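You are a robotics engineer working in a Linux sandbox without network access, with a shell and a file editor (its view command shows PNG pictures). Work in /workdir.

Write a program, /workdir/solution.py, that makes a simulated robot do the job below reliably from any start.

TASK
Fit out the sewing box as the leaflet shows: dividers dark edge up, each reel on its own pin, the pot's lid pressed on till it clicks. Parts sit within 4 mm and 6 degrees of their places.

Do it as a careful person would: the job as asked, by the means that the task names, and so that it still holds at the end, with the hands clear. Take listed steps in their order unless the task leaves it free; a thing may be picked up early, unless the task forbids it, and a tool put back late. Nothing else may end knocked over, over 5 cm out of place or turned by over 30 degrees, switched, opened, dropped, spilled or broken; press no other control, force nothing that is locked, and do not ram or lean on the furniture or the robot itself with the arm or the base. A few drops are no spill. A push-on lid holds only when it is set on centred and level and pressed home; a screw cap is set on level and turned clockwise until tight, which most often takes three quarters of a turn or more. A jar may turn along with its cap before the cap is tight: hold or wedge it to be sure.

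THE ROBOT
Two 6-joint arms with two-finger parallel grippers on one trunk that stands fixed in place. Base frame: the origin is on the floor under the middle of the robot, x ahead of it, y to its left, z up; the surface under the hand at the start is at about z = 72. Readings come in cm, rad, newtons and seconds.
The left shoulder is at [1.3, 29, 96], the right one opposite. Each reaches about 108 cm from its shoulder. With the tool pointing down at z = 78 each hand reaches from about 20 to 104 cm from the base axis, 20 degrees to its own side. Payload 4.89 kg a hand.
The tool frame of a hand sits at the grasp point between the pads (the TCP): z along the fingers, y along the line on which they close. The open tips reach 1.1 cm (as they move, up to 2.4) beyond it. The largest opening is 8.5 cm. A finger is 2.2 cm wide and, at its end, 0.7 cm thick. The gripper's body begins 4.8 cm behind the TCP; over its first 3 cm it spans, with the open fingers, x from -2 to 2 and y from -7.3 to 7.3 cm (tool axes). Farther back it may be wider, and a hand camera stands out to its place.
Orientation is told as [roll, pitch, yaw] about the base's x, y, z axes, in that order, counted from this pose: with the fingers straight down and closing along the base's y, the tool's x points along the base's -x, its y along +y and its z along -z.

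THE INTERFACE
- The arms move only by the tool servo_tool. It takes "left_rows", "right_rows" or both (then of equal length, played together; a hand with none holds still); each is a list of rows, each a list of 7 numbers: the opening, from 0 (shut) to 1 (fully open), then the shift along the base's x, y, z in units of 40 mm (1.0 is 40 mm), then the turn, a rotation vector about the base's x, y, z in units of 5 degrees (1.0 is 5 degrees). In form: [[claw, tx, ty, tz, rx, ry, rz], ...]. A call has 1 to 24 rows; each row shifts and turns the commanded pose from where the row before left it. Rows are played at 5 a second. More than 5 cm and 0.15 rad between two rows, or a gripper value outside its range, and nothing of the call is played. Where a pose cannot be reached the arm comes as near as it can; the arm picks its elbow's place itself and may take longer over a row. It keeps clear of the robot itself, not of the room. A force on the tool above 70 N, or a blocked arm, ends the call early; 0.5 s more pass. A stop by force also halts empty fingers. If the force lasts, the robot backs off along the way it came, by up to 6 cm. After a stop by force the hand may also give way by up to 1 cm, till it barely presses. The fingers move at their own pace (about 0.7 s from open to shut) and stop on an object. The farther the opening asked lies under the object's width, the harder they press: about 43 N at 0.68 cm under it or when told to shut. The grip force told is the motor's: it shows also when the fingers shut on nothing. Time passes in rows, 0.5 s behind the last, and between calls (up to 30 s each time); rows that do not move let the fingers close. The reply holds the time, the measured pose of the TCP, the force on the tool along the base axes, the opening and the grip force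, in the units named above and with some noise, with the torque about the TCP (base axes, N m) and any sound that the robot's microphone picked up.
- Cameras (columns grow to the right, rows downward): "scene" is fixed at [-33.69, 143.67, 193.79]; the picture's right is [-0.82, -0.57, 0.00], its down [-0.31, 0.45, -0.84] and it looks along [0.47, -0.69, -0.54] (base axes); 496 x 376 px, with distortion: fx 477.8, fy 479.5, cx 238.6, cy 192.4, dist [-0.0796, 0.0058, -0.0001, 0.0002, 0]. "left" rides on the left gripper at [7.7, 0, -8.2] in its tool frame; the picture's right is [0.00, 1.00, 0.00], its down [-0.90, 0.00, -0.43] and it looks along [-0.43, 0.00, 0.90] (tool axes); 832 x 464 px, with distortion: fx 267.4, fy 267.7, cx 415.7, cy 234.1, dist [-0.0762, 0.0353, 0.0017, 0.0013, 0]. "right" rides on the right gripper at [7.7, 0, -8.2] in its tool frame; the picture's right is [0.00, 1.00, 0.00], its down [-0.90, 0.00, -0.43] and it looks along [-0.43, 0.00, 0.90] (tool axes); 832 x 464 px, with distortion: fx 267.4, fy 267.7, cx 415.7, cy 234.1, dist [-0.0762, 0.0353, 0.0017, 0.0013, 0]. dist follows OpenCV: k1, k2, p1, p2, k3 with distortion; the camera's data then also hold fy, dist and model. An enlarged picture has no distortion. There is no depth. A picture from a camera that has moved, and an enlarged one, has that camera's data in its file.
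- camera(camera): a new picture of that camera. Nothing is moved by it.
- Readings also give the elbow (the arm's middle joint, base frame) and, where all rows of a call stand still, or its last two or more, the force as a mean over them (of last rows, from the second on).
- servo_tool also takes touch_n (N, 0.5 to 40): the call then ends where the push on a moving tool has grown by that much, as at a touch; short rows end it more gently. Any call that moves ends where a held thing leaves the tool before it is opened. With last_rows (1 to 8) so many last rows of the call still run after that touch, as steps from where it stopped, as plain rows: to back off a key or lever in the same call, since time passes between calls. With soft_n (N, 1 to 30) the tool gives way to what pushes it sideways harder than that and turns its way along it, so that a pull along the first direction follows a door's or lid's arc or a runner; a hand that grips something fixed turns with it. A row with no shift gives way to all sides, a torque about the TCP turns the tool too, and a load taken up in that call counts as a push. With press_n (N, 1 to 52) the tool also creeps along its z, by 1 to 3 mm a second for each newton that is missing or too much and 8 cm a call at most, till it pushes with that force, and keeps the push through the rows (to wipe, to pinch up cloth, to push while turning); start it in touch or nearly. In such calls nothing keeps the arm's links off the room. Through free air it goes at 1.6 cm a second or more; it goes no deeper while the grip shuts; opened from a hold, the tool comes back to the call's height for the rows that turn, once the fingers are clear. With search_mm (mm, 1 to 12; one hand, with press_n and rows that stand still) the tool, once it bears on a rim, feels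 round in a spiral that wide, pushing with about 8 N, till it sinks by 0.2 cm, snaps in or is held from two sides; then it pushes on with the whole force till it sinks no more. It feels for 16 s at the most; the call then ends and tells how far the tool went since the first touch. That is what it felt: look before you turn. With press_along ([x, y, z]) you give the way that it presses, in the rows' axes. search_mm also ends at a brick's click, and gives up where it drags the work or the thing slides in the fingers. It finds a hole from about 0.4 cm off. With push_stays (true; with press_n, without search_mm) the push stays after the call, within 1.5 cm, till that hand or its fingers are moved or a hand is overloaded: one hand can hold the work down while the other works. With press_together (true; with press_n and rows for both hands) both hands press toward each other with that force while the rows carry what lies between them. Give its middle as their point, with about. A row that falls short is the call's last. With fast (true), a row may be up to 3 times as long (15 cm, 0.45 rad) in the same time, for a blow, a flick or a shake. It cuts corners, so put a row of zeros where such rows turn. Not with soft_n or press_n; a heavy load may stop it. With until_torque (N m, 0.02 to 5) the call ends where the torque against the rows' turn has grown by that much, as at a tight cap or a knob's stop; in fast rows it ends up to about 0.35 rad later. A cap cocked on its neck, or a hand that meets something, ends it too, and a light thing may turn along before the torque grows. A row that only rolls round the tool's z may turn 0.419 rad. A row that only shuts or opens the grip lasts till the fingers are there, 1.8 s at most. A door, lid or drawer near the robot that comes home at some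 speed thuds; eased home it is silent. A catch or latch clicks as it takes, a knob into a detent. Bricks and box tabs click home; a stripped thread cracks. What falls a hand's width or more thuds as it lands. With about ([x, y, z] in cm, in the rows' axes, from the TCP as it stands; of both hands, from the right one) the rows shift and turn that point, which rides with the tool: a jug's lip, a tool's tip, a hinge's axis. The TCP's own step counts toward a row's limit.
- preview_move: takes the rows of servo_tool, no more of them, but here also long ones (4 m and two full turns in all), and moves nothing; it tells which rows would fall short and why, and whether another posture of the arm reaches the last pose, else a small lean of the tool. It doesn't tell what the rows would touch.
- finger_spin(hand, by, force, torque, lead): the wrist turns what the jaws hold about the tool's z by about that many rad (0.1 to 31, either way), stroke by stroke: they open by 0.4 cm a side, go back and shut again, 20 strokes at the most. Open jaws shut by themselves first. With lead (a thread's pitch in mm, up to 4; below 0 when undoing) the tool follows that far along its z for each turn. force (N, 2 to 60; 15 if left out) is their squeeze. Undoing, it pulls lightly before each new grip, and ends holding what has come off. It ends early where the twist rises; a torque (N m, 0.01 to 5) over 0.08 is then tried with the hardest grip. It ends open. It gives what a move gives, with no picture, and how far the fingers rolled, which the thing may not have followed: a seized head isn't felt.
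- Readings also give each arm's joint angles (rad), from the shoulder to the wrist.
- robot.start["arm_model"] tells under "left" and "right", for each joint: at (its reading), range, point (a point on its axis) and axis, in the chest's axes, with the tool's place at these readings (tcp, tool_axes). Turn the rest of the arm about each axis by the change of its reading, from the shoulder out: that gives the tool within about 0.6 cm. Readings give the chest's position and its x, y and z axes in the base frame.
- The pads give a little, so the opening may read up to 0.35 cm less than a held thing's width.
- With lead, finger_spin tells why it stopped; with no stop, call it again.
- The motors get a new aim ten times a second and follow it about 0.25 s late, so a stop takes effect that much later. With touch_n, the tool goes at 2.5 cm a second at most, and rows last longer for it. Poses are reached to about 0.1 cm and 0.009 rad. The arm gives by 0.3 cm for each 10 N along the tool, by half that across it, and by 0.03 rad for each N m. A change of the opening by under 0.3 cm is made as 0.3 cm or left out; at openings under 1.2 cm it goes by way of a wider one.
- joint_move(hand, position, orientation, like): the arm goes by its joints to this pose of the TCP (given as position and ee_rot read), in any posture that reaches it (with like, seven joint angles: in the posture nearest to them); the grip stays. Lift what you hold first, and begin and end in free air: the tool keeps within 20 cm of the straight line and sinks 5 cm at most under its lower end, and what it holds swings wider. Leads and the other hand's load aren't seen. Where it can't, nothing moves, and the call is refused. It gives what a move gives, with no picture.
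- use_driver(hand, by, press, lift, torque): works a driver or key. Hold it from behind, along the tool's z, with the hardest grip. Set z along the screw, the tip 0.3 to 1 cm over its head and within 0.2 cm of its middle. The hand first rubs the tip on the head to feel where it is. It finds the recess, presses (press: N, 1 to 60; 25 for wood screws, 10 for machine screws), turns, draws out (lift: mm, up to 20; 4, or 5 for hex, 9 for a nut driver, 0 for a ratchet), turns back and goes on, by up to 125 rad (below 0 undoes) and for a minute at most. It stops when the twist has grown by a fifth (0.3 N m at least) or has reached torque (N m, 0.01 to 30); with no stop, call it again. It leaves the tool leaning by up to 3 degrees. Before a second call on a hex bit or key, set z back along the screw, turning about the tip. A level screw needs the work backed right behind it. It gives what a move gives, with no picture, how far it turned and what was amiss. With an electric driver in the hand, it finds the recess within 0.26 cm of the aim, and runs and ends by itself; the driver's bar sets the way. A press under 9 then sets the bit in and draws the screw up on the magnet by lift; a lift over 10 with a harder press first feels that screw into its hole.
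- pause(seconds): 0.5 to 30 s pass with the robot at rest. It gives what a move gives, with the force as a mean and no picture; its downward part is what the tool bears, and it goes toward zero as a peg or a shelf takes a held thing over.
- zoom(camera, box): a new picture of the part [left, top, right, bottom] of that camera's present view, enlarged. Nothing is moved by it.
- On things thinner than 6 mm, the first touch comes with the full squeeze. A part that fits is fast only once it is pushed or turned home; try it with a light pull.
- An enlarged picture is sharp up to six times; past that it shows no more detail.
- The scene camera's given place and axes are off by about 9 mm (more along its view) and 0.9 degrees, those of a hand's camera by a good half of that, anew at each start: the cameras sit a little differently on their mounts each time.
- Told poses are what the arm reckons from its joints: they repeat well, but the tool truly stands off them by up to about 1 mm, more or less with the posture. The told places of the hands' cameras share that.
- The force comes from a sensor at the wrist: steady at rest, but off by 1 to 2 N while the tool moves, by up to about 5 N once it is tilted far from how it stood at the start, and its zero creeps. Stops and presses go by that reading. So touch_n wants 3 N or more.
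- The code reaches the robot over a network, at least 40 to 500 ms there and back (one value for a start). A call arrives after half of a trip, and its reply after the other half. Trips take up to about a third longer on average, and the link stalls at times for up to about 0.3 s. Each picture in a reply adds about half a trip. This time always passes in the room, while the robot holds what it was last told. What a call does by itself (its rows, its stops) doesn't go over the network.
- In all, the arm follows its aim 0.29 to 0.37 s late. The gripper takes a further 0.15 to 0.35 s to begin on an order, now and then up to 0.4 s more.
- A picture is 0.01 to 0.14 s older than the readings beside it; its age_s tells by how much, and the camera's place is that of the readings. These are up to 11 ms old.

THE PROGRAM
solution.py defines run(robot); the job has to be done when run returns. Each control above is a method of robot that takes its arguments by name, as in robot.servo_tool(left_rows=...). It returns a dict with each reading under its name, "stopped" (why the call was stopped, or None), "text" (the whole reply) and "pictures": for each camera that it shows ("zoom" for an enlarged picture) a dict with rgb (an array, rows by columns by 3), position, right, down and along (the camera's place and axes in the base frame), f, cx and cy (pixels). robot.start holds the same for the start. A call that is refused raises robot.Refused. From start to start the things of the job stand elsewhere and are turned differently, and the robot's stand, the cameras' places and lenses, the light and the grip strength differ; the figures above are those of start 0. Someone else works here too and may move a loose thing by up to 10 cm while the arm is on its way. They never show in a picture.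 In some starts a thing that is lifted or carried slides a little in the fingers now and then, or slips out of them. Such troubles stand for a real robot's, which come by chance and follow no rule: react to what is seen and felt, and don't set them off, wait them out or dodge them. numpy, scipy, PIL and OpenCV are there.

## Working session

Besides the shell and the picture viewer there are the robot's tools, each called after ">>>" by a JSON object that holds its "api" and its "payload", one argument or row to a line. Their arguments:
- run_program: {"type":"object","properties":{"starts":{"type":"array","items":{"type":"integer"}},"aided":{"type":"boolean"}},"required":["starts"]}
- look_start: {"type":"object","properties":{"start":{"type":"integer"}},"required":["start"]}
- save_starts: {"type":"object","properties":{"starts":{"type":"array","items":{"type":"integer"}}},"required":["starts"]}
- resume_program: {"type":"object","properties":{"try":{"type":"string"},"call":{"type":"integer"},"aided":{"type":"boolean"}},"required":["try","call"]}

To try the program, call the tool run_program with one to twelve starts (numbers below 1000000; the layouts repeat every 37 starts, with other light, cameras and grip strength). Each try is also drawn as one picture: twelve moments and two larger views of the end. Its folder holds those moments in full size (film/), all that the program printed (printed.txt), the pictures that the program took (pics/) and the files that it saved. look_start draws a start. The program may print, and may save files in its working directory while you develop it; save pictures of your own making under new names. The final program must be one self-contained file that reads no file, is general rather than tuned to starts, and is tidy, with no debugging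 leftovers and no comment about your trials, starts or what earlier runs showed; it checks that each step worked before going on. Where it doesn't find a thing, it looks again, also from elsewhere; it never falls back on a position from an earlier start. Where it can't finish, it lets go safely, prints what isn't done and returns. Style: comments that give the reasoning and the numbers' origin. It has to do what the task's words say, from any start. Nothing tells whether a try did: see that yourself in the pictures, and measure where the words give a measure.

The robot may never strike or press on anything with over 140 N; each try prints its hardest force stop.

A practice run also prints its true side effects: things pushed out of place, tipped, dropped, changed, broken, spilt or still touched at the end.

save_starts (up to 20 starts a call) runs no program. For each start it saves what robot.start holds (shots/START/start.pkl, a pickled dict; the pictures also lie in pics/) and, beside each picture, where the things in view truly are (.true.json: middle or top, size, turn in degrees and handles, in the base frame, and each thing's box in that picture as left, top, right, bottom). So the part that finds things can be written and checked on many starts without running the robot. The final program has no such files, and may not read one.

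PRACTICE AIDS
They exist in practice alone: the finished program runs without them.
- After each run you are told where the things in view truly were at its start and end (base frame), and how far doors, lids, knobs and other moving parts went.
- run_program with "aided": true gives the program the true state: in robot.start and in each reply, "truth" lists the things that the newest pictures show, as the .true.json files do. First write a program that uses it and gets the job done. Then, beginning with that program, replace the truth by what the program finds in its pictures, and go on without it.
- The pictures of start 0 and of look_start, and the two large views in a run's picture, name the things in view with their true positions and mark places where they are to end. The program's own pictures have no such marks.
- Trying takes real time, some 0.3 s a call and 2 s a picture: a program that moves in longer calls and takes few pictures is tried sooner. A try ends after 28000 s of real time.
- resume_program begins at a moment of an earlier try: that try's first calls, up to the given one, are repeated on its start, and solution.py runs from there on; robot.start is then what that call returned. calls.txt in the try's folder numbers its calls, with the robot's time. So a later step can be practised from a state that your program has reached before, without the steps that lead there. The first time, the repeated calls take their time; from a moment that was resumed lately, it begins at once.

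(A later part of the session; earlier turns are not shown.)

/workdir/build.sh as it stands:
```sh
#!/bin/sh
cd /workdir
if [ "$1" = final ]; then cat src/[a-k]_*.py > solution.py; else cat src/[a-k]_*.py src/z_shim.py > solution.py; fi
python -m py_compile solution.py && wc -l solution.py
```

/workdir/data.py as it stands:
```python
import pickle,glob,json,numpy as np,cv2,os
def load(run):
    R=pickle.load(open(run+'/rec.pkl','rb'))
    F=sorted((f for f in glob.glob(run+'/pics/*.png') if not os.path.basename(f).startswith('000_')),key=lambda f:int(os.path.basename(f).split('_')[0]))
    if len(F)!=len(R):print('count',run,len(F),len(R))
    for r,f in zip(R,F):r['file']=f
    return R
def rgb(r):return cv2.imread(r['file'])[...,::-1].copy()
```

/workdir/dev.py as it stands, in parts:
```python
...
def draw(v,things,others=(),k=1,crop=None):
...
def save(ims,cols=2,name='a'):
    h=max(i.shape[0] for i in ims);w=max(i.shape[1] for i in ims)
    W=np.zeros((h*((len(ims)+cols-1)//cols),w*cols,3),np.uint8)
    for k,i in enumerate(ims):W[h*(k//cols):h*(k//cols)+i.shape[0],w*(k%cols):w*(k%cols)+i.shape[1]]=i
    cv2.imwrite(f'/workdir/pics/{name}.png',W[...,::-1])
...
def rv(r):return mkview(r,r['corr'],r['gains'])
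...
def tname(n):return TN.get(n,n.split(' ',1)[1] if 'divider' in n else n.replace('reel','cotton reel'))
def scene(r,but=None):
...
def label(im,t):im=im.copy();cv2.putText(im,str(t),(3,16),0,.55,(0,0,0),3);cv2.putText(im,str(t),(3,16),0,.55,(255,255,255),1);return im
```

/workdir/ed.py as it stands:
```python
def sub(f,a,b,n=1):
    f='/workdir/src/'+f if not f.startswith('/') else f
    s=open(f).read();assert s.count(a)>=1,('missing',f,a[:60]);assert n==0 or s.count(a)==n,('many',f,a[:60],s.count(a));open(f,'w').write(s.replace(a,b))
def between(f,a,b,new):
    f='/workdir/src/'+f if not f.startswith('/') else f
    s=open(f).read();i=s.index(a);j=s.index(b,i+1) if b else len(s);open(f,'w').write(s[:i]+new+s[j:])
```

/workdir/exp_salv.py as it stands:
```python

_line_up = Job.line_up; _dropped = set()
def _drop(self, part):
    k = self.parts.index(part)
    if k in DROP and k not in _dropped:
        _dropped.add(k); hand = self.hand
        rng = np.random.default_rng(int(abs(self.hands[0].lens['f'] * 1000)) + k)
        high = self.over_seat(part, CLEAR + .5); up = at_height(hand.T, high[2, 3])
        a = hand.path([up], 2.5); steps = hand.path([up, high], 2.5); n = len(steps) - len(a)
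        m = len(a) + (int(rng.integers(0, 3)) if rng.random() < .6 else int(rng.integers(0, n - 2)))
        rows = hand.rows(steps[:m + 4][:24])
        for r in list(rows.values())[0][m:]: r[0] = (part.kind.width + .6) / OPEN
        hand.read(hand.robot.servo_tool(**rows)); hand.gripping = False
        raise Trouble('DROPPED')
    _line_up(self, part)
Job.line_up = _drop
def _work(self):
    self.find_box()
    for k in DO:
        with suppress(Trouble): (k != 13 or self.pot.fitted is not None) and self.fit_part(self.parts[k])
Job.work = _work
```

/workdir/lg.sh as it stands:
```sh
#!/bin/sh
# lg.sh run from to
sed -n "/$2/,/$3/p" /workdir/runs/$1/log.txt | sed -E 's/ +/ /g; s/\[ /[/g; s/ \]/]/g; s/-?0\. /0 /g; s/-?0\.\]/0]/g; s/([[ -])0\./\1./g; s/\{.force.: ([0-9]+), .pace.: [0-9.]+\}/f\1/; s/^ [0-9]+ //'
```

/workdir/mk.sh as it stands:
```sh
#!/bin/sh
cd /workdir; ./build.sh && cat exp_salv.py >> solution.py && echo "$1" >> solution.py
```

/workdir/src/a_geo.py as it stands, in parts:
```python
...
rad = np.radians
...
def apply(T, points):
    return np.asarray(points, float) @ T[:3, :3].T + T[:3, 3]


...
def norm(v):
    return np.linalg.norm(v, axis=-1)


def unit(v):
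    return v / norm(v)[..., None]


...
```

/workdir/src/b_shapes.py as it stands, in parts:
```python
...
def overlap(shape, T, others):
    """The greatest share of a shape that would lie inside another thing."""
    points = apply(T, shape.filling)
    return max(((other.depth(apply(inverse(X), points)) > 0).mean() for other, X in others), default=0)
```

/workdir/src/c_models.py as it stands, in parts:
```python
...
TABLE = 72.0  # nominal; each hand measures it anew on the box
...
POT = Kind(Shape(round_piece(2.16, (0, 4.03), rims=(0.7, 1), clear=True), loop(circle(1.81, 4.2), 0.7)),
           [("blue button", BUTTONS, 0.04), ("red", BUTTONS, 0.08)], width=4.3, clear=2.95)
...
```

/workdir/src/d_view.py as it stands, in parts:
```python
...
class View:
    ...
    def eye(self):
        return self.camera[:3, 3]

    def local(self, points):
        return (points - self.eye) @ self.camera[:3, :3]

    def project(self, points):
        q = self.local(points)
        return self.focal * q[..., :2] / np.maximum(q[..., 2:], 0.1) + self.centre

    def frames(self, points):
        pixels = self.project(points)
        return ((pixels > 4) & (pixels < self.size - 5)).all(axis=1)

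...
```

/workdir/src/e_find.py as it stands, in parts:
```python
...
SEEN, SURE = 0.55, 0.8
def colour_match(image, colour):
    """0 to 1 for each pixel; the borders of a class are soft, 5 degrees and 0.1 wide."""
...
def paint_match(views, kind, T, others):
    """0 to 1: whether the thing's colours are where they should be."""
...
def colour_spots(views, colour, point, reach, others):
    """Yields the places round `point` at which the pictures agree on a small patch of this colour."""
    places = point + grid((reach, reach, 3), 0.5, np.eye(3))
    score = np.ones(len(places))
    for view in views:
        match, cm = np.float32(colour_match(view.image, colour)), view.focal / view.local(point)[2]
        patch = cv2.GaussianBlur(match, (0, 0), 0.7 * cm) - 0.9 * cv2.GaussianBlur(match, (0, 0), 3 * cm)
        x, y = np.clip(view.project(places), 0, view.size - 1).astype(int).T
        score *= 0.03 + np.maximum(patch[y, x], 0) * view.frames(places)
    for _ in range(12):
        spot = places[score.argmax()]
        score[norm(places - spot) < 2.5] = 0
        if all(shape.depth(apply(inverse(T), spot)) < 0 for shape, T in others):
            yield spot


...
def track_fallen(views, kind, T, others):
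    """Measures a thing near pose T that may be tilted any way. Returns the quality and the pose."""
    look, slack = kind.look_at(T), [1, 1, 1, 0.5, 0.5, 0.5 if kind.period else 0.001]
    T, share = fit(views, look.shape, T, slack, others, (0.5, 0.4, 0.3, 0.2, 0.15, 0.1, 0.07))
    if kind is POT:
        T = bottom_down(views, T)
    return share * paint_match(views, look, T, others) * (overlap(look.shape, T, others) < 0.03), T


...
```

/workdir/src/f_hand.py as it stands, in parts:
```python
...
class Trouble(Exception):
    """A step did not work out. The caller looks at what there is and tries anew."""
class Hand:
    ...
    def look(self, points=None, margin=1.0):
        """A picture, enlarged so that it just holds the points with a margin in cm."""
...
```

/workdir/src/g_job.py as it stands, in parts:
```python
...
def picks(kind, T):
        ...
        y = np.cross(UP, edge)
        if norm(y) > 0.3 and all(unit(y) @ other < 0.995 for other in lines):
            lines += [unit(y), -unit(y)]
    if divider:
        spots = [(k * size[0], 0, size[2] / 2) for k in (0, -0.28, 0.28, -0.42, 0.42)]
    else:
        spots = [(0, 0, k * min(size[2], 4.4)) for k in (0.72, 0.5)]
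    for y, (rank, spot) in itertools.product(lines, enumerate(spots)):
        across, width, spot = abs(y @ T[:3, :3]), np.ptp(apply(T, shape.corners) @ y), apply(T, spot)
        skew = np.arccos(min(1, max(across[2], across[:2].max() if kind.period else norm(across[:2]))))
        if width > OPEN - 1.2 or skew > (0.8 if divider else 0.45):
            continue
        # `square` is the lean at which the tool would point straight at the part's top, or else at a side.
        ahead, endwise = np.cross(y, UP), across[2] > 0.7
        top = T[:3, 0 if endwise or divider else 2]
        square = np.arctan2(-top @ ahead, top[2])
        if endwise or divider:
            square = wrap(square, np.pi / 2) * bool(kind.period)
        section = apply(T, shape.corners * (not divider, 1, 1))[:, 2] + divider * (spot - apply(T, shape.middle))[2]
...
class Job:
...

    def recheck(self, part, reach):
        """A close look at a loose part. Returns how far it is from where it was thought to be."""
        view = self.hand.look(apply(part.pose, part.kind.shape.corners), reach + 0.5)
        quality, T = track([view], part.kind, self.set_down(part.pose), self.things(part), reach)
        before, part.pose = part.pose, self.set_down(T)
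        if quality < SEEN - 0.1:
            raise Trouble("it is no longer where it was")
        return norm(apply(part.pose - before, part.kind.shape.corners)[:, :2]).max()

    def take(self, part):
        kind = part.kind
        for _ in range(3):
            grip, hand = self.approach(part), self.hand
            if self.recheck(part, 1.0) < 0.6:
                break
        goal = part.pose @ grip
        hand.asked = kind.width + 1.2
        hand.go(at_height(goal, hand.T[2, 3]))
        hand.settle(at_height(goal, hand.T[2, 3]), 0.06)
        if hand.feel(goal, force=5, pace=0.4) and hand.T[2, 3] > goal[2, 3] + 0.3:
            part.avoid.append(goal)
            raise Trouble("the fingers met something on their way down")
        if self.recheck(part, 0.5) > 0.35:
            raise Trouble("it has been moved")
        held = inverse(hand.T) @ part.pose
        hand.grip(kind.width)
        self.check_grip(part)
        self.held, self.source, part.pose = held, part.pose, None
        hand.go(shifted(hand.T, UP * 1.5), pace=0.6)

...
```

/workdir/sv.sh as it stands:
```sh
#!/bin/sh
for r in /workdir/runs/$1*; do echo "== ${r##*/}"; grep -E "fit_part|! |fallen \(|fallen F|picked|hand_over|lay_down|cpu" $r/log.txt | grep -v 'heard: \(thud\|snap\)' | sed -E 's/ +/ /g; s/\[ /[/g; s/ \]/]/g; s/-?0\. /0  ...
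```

```bash
cd /workdir && ./lg.sh 022_start2 'fit_part lid' 'cpu' | grep "feel\|fallen (\|picked\|TROU\|held\|line_up" | sed -n '1,42p' | cut -c1-130
```

```text
c678 feel True f5 F[-.8 1.1 .9] M[-.09 -.13 .02] op 6.04 z 3.50
c678 ! TROUBLE the fingers met something on their way down
c694 feel False f5 F[-.3 .5 .2] M[-.08 -.08 0] op 6.04 z 2.74
c718 fallen ('[32.16 -.29 .58][.1 .5 90]', 'tilt 0 true tilt 0 err [.02 -.02 -.04]')
c723 feel False f5 F[-.5 .4 -.6] M[-.08 -.11 0] op 6.04 z 2.74
c726 line_up lid
c728 feel False f5 F[-.5 .7 -.3] M[-.11 -.09 0] op 4.85 [2.54 -.02 2.24][-.3 .2 .3]
c729 look 188 measure_held
c730 look 189 measure_held
c730 held [-.01 .02 2.25][179.8 .1 179.9] F[-.5 .7 -.3] M[-.11 -.09 0] op 4.85 [2.57 -.02 2.23][-.2 .1 .3]
c731 feel False {'pace': .3} F[-.2 .6 -.1] M[-.12 -.05 -.01] op 4.85 [.13 .36 1.21][-.3 -.3 -.2]
c732 feel True f10 F[-.2 .3 .3] M[-.07 -.08 .01] op 4.85 [.13 .36 .72][.1 .1 .1]
c734 look 190 measure_held
c735 look 191 measure_held
c735 held [-.01 .02 2.22][179.7 .2 179.9] F[-.8 .2 -.3] M[-.06 -.14 -.01] op 4.85 [2.5 .03 1.97][0 .1 .2]
c737 feel False f4 F[-.5 .4 -.4] M[-.09 -.11 -.03] op 4.85 [-.29 -.06 .92][-.1 -12. .1]
c738 feel False f4 F[-.6 .7 -.4] M[-.11 -.12 -.02] op 4.85 [.31 -.07 1.01][.4 -12.1 -.5]
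c739 feel True f4 F[-.5 .7 -.4] M[-.12 -.11 -.03] op 4.85 [.32 -.07 .78][.3 -7.8 0]
c740 feel True f5 F[-.2 .6 .5] M[-.06 -.04 0] op 4.85 [.19 -.08 .73][-.1 -3.1 .1]
c740 line_up lid
c742 feel False f5 F[-.8 .3 -.1] M[-.08 -.16 0] op 4.85 [2.47 -.03 2.3][-.1 -.2 .1]
c743 look 192 measure_held
c744 look 193 measure_held
c744 held [-.03 .02 2.26][179.7 .2 179.9] F[-.8 .3 -.1] M[-.08 -.16 0] op 4.85 [2.49 -.03 2.28][-.1 -.1 .1]
c745 feel False {'pace': .3} F[-.4 .8 -.2] M[-.15 -.08 0] op 4.85 [.29 .4 1.18][-.1 0 0]
c746 feel True f10 F[0 .6 .6] M[-.11 -.06 0] op 4.85 [.38 .38 .72][-.1 -.2 0]
c748 look 194 measure_held
c749 look 195 measure_held
c749 held [-.02 .03 2.22][179.7 0 179.9] F[-.6 .6 -.4] M[-.12 -.12 -.01] op 4.85 [2.49 0 1.93][0 .1 -.4]
c752 feel False f4 F[-.4 .3 -.3] M[-.07 -.1 0] op 4.85 [-.06 .02 1.01][0 -12.1 .1]
c753 feel False f4 F[-.9 -.1 -.7] M[-.03 -.16 -.01] op 4.85 [.57 .01 .91][0 -11.6 .1]
c754 feel True f4 F[-.4 .9 -.1] M[-.15 -.09 -.02] op 4.85 [.66 .02 .71][.3 -5.2 .1]
c755 feel True f5 F[-.2 .6 .6] M[-.09 -.08 -.01] op 4.85 [.54 -.02 .75][-.1 -3.2 .1]
c755 line_up lid
c757 feel False f5 F[-.4 .4 -.2] M[-.09 -.08 .01] op 4.85 [2.48 -.05 2.24][-.1 -.1 0]
c758 look 196 measure_held
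c759 look 197 measure_held
c759 held [-.02 .02 2.24][179.7 0 179.9] F[-.4 .4 -.2] M[-.09 -.08 .01] op 4.85 [2.54 -.06 2.24][-.1 -.1 0]
c760 feel False {'pace': .3} F[-.5 .7 -.2] M[-.14 -.1 -.01] op 4.85 [.4 .42 1.21][.4 -.1 -.1]
c761 feel True f10 F[-.3 .8 .1] M[-.13 -.09 -.01] op 4.85 [.44 .4 .69][-.1 -.1 0]
c763 look 198 measure_held
c764 look 199 measure_held
```

```bash
cd /workdir && ./lg.sh 022_start1 'fit_part green' 'lay_down' | grep "feel True" | cut -c1-100; for r in "022_start1 c134" "022_start30 c233" "022_start30 c134[0-9]"; do set -- $r; grep " $2 .*look " runs/$1/log.txt; done; cat > sh2.py <<'E'
from dev import *
ims=[]
for a in sys.argv[1:]:
    if '_' in a: R=load('runs/'+a);continue
    r=R[int(a.rstrip('r'))];v=rv(r);im=v.raw[::-1,::-1] if a[-1]=='r' else draw(v,scene(r))
    ims.append(label(cv2.resize(im,None,fx=640/im.shape[1],fy=640/im.shape[1],interpolation=cv2.INTER_AREA),f"{a} {r['tag']} {r['part']}"))
save(ims)
E
```

```text
c137 feel True {'pace': .4} F[.9 -.3 .9] M[.06 .12 -.01] op 5.25 z 5.44
c151 feel True {'pace': .4} F[.8 -.2 .3] M[.04 .11 0] op 5.25 z 5.47
c165 feel True {'pace': .4} F[.6 -.3 -.3] M[.1 .09 0] op 3.66 z 6.99
c180 feel True {'pace': .4} F[.2 -.1 .7] M[.02 .04 0] op 5.22 z 5.46
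c193 feel True {'pace': .4} F[1.1 -.3 .2] M[.09 .17 .03] op 3.74 z 6.96
c208 feel True {'pace': .4} F[1.3 .1 .4] M[0 .2 0] op 5.25 z 5.45
  238 c134        look 37 look_round
  464 c233        look 59 look_round
 2791 c1341       look 310 look_round
 2797 c1344       look 311 look_round
 2809 c1347       look 312 look_round
```

```bash
cd /workdir && python sh2.py 022_start1 35 36r 022_start30 57r 58r 310r 022_start2 56
```

```text
(no output)
```

View /workdir/pics/a.png

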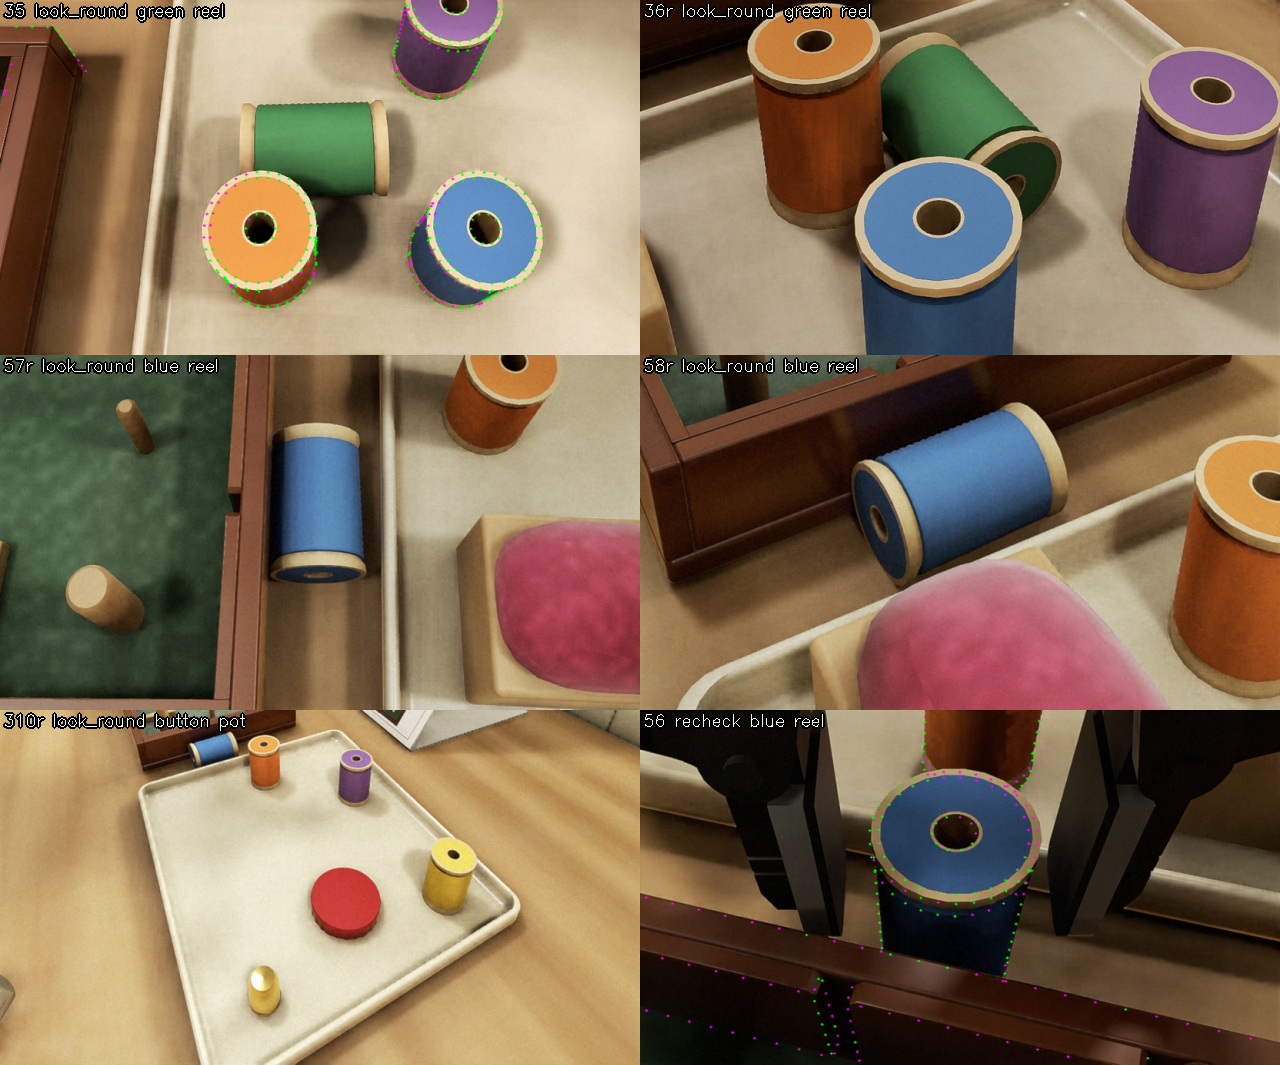

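```bash
cd /workdir && python - <<'E'
from ed import *
sub('g_job.py','''        across, width, spot = abs(y @ T[:3, :3]), np.ptp(apply(T, shape.corners) @ y), apply(T, spot)
''','''        across, width, spot = abs(y @ T[:3, :3]), np.ptp(apply(T, shape.corners) @ y), apply(T, spot)
        spot += y * (y @ (apply(T, shape.middle) - spot))
''')
sub('g_job.py','''    def recheck(self, part, reach):''','''    def recheck(self, part, reach, least):''')
sub('g_job.py','''        if quality < SEEN - 0.1:
            raise Trouble("it is no longer''','''        if quality < least:
            raise Trouble("it is no longer''')
sub('g_job.py','self.recheck(part, 1.0)','self.recheck(part, 1.0, least=0.45)')
sub('g_job.py','''        if self.recheck(part, 0.5) > 0.35:''','''        # Between the fingers it stands in deep shade, and shows less of itself.
        if self.recheck(part, 0.5, least=0.25) > 0.35:''')
sub('e_find.py','''        match, cm = np.float32(colour_match(view.image, colour)), view.focal / view.local(point)[2]
''','''        match, cm = np.float32(colour_match(view.image, colour)), view.focal / view.local(point)[2]
        for shape, T in others:
            if shape.radius < 5 and view.frames(apply(T, shape.corners)).any():
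                cv2.fillConvexPoly(match, cv2.convexHull(np.int32(view.project(apply(T, shape.corners)))), 0)
''')
E
grep "look_round" runs/022_start30/log.txt | awk '{print $2,$4}' | tr '\n' ' ' | grep -o "c11[0-9][0-9].*c14[0-9][0-9] [0-9]*"; cat > p3.py <<'E'
from dev import *
R=load('runs/022_start30');name='button pot';k=POT;ims=[]
idx=[i for i,r in enumerate(R) if r['tag']=='look_round' and r['part']==name and r['call']<1480]
for i in idx[::3]:
    rs=R[i:i+3];vs=[rv(r) for r in rs];ts=[t for r in rs for t in r['truth'] if t['name']==tname(name)]
    if not ts: print(i,'not in view');continue
    c=np.array(ts[0]['centre']);oth=scene(rs[0],name)
    # aim point of the views
    A=sum(np.eye(3)-np.outer(d,d) for v in vs for d in [v.camera[:3,:3]@[0,-np.sin(rad(14)),np.cos(rad(14))]]);b=sum((np.eye(3)-np.outer(d,d))@v.eye for v in vs for d in [v.camera[:3,:3]@[0,-np.sin(rad(14)),np.cos(rad(14))]]);p=np.linalg.solve(A,b)
    if norm(p-vs[0].eye)<28: continue
    sp=list(colour_spots(vs,'blue button',p,16,oth))
    print(i,(c-p).round(0),[int(v.frames(c[None])[0]) for v in vs],[round(norm(s-c)) for s in sp[:7]])
E
python p3.py
```

```text
c1103 246 c1106 247 c1109 248 c1112 249 c1115 250 c1118 251 c1127 254 c1130 255 c1133 256 c1136 257 c1139 258 c1142 259 c1151 262 c1154 263 c1157 264 c1160 265 c1163 266 c1166 267 c1175 270 c1178 271 c1181 272 c1190 275 c1193 276 c1196 277 c1199 278 c1202 279 c1205 280 c1214 281 c1217 282 c1220 283 c1228 284 c1231 285 c1234 286 c1258 290 c1261 291 c1264 292 c1267 293 c1270 294 c1273 295 c1294 296 c1297 297 c1300 298 c1323 304 c1326 305 c1329 306 c1338 309 c1341 310 c1344 311 c1347 312 c1350 313 c1353 314 c1362 317 c1365 318 c1368 319 c1371 320 c1374 321 c1377 322 c1386 325 c1389 326 c1392 327 c1401 330 c1404 331 c1407 332 c1416 335 c1419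 336 c1422 337 c1431 340 c1434 341 c1437 342 c1447 345 c1450 346 c1453 347 c1468 351 c1471 352 c1474 353 c1483 356 c1486 357 c1489 358 c1492 359 c1495 360 c1498 361
246 [  2. -11.  -1.] [1, 1, 1] [22, 22, 22, 22, 2, 20, 20]
254 [-6. -8. -1.] [1, 1, 1] [22, 21, 22, 20, 1, 20, 23]
262 [-6. -8. -1.] [1, 1, 1] [22, 21, 20, 2, 22, 20, 23]
270 [ -3. -30.  -1.] [0, 0, 0] [22, 22, 21, 23, 23, 21, 24]
275 [-6. 10. -1.] [1, 1, 1] [2, 4, 2, 3, 3, 6, 5]
290 [ 1. -4. -1.] [1, 1, 1] [1, 3, 20, 16, 19, 2, 14]
304 [-4. -7. -2.] [1, 1, 1] [26, 24, 25, 23, 24, 26, 26]
309 [-24.  -5.  -2.] [0, 0, 0] [26, 25, 27, 29, 25, 23, 24]
317 [-24.  -5.  -2.] [0, 0, 0] [26, 25, 29, 27, 25, 23, 24]
325 [-21. -27.  -2.] [0, 0, 1] [26, 27, 25, 27, 25, 27, 24]
330 [-24.  14.  -2.] [0, 0, 0] [31, 31, 31, 32, 32, 32, 32]
335 [-6. -4. -2.] [1, 1, 1] [27, 25, 26, 25, 23, 29, 27]
340 [ -5. -31.  -2.] [0, 0, 0] [48, 49, 27, 48, 25, 48, 49]
345 [-22. -58.  -2.] [0, 0, 0] [68, 62, 62, 57, 50, 60, 57]
351 [-4. -7. -2.] [1, 1, 1] [26, 25, 25, 23, 2, 23, 25]
```

```bash
cd /workdir && python - <<'E'
from ed import *
sub('e_find.py','''        score[norm(places - spot) < 2.5] = 0
''','''        score[norm(places - spot) < 2.5] = 0
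        for view in views:  # places on the same sight line owe their score to the same patch
            score[norm(np.cross(places - spot, unit(spot - view.eye))) < 3] *= 0.3
''')
E
python p3.py | grep "1, 1, 1"; ./mk.sh "DROP = DO = tuple(range(14))"
```

```text
246 [  2. -11.  -1.] [1, 1, 1] [22, 2, 22, 23, 8, 5, 22]
254 [-6. -8. -1.] [1, 1, 1] [22, 1, 21, 30, 22, 6, 5]
262 [-6. -8. -1.] [1, 1, 1] [22, 2, 21, 30, 22, 6, 17]
275 [-6. 10. -1.] [1, 1, 1] [2, 6, 27, 26, 26, 26, 26]
290 [ 1. -4. -1.] [1, 1, 1] [1, 20, 17, 6, 14, 6, 21]
304 [-4. -7. -2.] [1, 1, 1] [26, 24, 2, 22, 25, 22, 15]
335 [-6. -4. -2.] [1, 1, 1] [27, 25, 26, 2, 21, 16, 14]
351 [-4. -7. -2.] [1, 1, 1] [26, 25, 2, 21, 25, 15, 12]
1834 solution.py
```

>>> {"api": "run_program", "payload": {
  "starts": [6,29,3],
  "aided": true
}}

```text
start 6: the program ran to its end; ended at 2343 s after 1292 calls; force stops 0; side effects: none; picture: runs/023_start6/film.png
truly, at the start (base frame, cm): sewing box middle [41.3, 56.0, 74.7], turned -49.0 degrees; long divider middle [21.4, 73.0, 73.9], turned -45.0 degrees; short divider middle [18.3, 69.9, 73.9], turned -45.0 degrees; long divider middle [27.6, 79.3, 73.9], turned -45.0 degrees; short divider middle [24.5, 76.2, 73.9], turned -45.0 degrees; red cotton reel middle [68.2, 39.2, 74.7], turned -45.0 degrees; orange cotton reel middle [55.3, 43.0, 74.7], turned -45.0 degrees; yellow cotton reel middle [72.3, 35.1, 74.7], turned -45.0 degrees; green cotton reel middle [59.9, 47.6, 74.7], turned -45.0 degrees; blue cotton reel middle [59.4, 38.9, 74.7], turned -45.0 degrees; purple cotton reel middle [64.0, 43.5, 74.7], turned -45.0 degrees; pincushion block middle [51.7, 36.8, 75.3], turned -45.0 degrees; button pot middle [58.1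, 30.5, 74.6], turned -45.0 degrees; brass thimble middle [62.7, 25.5, 73.6], turned -45.0 degrees; button pot lid middle [65.8, 32.2, 73.1], turned -45.0 degrees; sewing box leaflet middle [62.2, 74.5, 85.3], turned -39.0 degrees
truly, at the end (base frame, cm): sewing box middle [41.2, 56.1, 74.7], turned -49.0 degrees; long divider middle [43.2, 57.9, 74.4], turned -48.0 degrees; short divider middle [43.5, 53.4, 74.4], turned 41.0 degrees; long divider middle [39.2, 54.3, 74.4], turned -49.0 degrees; short divider middle [38.9, 58.7, 74.4], turned 42.0 degrees; red cotton reel middle [40.7, 64.9, 75.2], turned -14.0 degrees; orange cotton reel middle [45.3, 59.7, 75.2], turned -45.0 degrees; yellow cotton reel middle [49.9, 54.4, 75.2], turned 144.0 degrees; green cotton reel middle [36.6, 61.3, 75.2], turned -83.0 degrees; blue cotton reel middle [41.2, 56.1, 75.2], turned -32.0 degrees; purple cotton reel middle [45.9, 50.8, 75.2], turned -31.0 degrees; pincushion block middle [32.5, 57.8, 75.8], turned 131.0 degrees; button pot middle [37.3, 52.7, 75.1], turned -62.0 degrees; brass thimble middle [41.7, 47.2, 76.5], turned -34.0 degrees; button pot lid middle [37.3, 52.7, 76.9], turned -45.0 degrees; muddy handkerchief middle [58.7, -30.7, 76.1], its own corners [[61.5, -16.6, 76.1], [45.0, -27.5, 76.1], [55.8, -44.1, 76.1], [72.3, -33.3, 76.1]], 100% lying open
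back long divider: DROPPED
front long divider: DROPPED
left short divider: DROPPED
left short divider: it is no longer where it was
left short divider: it is no longer where it was
right short divider: DROPPED
red reel: DROPPED
orange reel: DROPPED
yellow reel: DROPPED
green reel: DROPPED
blue reel: DROPPED
purple reel: DROPPED
purple reel: it slipped out of the fingers
pincushion: DROPPED
button pot: DROPPED
thimble: DROPPED
lid: DROPPED
The sewing box is fitted out.

start 29: the program ran to its end; ended at 2409 s after 1299 calls; force stops 0; side effects: none; picture: runs/023_start29/film.png
truly, at the start (base frame, cm): sewing box middle [82.0, -0.5, 74.7], turned -90.0 degrees; long divider middle [82.3, 28.1, 73.9], turned -91.0 degrees; short divider middle [77.9, 28.2, 73.9], turned -91.0 degrees; long divider middle [91.1, 28.0, 73.9], turned -91.0 degrees; short divider middle [86.7, 28.0, 73.9], turned -91.0 degrees; red cotton reel middle [91.0, -30.5, 74.7], turned -90.0 degrees; orange cotton reel middle [84.5, -18.7, 74.7], turned -90.0 degrees; yellow cotton reel middle [91.0, -36.3, 74.7], turned -90.0 degrees; green cotton reel middle [91.0, -18.7, 74.7], turned -90.0 degrees; blue cotton reel middle [84.5, -24.5, 74.7], turned -90.0 degrees; purple cotton reel middle [91.0, -24.5, 74.7], turned -90.0 degrees; pincushion block middle [77.6, -20.5, 75.3], turned -90.0 degrees; button pot middle [77.6, -29.5, 74.6], turned -90.0 degrees; brass thimble middle [77.4, -36.3, 73.6], turned -90.0 degrees; button pot lid middle [84.3, -33.7, 73.1], turned -90.0 degrees; divider tray middle [84.5, 28.1, 72.8], turned -91.0 degrees
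truly, at the end (base frame, cm): sewing box middle [81.7, -0.3, 74.7], turned -90.0 degrees; long divider middle [79.0, -0.3, 74.4], turned 90.0 degrees; short divider middle [81.7, -3.8, 74.4], turned 0.0 degrees; long divider middle [84.4, -0.2, 74.4], turned -90.0 degrees; short divider middle [81.7, 3.2, 74.4], turned -180.0 degrees; red cotton reel middle [87.2, 6.8, 75.2], turned 73.0 degrees; orange cotton reel middle [87.2, -0.3, 75.2], turned 90.0 degrees; yellow cotton reel middle [87.2, -7.2, 75.2], turned -21.0 degrees; green cotton reel middle [81.8, 6.8, 75.2], turned 177.0 degrees; blue cotton reel middle [81.8, -0.2, 75.2], turned -90.0 degrees; purple cotton reel middle [81.8, -7.3, 75.2], turned 15.0 degrees; pincushion block middle [76.3, 6.8, 75.8], turned -90.0 degrees; button pot middle [76.4, -0.2, 75.1], turned -110.0 degrees; brass thimble middle [76.4, -7.3, 76.5], turned -90.0 degrees; button pot lid middle [76.4, -0.2, 76.9], turned -97.0 degrees; muddy handkerchief middle [34.7, -73.2, 76.1], its own corners [[46.7, -65.2, 76.1], [27.4, -61.2, 76.1], [23.3, -80.7, 76.1], [42.6, -84.7, 76.1]], 100% lying open
back long divider: DROPPED
front long divider: DROPPED
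left short divider: DROPPED
right short divider: DROPPED
red reel: DROPPED
orange reel: DROPPED
yellow reel: DROPPED
green reel: DROPPED
green reel: the right arm did not get to its goal
blue reel: DROPPED
blue reel: it is no longer where it was
purple reel: DROPPED
pincushion: DROPPED
button pot: DROPPED
thimble: DROPPED
lid: DROPPED
The sewing box is fitted out.

start 3: the program ran to its end; ended at 5939 s after 2787 calls; force stops 0; side effects: none; picture: runs/023_start3/film.png
truly, at the start (base frame, cm): sewing box middle [55.0, -48.1, 74.7], turned -134.0 degrees; long divider middle [74.5, -27.9, 73.9], turned -136.0 degrees; short divider middle [71.4, -24.7, 73.9], turned -136.0 degrees; long divider middle [80.5, -34.3, 73.9], turned -136.0 degrees; short divider middle [77.5, -31.1, 73.9], turned -136.0 degrees; red cotton reel middle [39.2, -75.3, 74.7], turned -135.0 degrees; orange cotton reel middle [43.0, -62.4, 74.7], turned -135.0 degrees; yellow cotton reel middle [35.1, -79.4, 74.7], turned -135.0 degrees; green cotton reel middle [47.6, -67.0, 74.7], turned -135.0 degrees; blue cotton reel middle [38.9, -66.5, 74.7], turned -135.0 degrees; purple cotton reel middle [43.5, -71.1, 74.7], turned -135.0 degrees; pincushion block middle [36.8, -58.8, 75.3], turned -135.0 degrees; button pot middle [30.5, -65.1, 74.6], turned -135.0 degrees; brass thimble middle [25.5, -69.8, 73.6], turned -135.0 degrees; button pot lid middle [32.2, -72.8, 73.1], turned -135.0 degrees; notions tray middle [36.4, -68.2, 72.8], turned -135.0 degrees
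truly, at the end (base frame, cm): sewing box middle [55.2, -47.8, 74.7], turned -134.0 degrees; long divider middle [53.3, -45.9, 74.4], turned 46.0 degrees; short divider middle [52.7, -50.2, 74.4], turned 136.0 degrees; long divider middle [57.1, -49.7, 74.4], turned 46.0 degrees; short divider middle [57.7, -45.3, 74.4], turned 136.0 degrees; red cotton reel middle [63.9, -46.5, 75.2], turned -119.0 degrees; orange cotton reel middle [59.0, -51.7, 75.2], turned -136.0 degrees; yellow cotton reel middle [54.2, -56.6, 75.2], turned -79.0 degrees; green cotton reel middle [60.2, -42.8, 75.2], turned -136.0 degrees; blue cotton reel middle [55.2, -47.9, 75.2], turned -89.0 degrees; purple cotton reel middle [50.3, -52.8, 75.2], turned -57.0 degrees; pincushion block middle [32.0, -62.0, 74.8], turned 42.0 degrees; button pot middle [51.5, -44.0, 75.1], turned -62.0 degrees; brass thimble middle [46.5, -49.1, 76.5], turned -136.0 degrees; button pot lid middle [51.5, -44.0, 76.9], turned -131.0 degrees; notions tray middle [36.4, -68.2, 72.8], turned -135.0 degrees
back long divider: DROPPED
front long divider: DROPPED
left short divider: DROPPED
left short divider: it slipped out of the fingers
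right short divider: DROPPED
right short divider: it could not be stood up
red reel: DROPPED
orange reel: DROPPED
yellow reel: DROPPED
green reel: DROPPED
blue reel: DROPPED
blue reel: it slipped out of the fingers
purple reel: DROPPED
pincushion: DROPPED
pincushion: it is not in sight
pincushion: it is not in sight
pincushion: it is not in sight
pincushion: it is not in sight
pincushion: it is not in sight
button pot: the fingers met something on their way down
button pot: DROPPED
button pot: the fingers met something on their way down
thimble: DROPPED
lid: DROPPED
lid: it is no longer where it was
Not fitted: pincushion.
```

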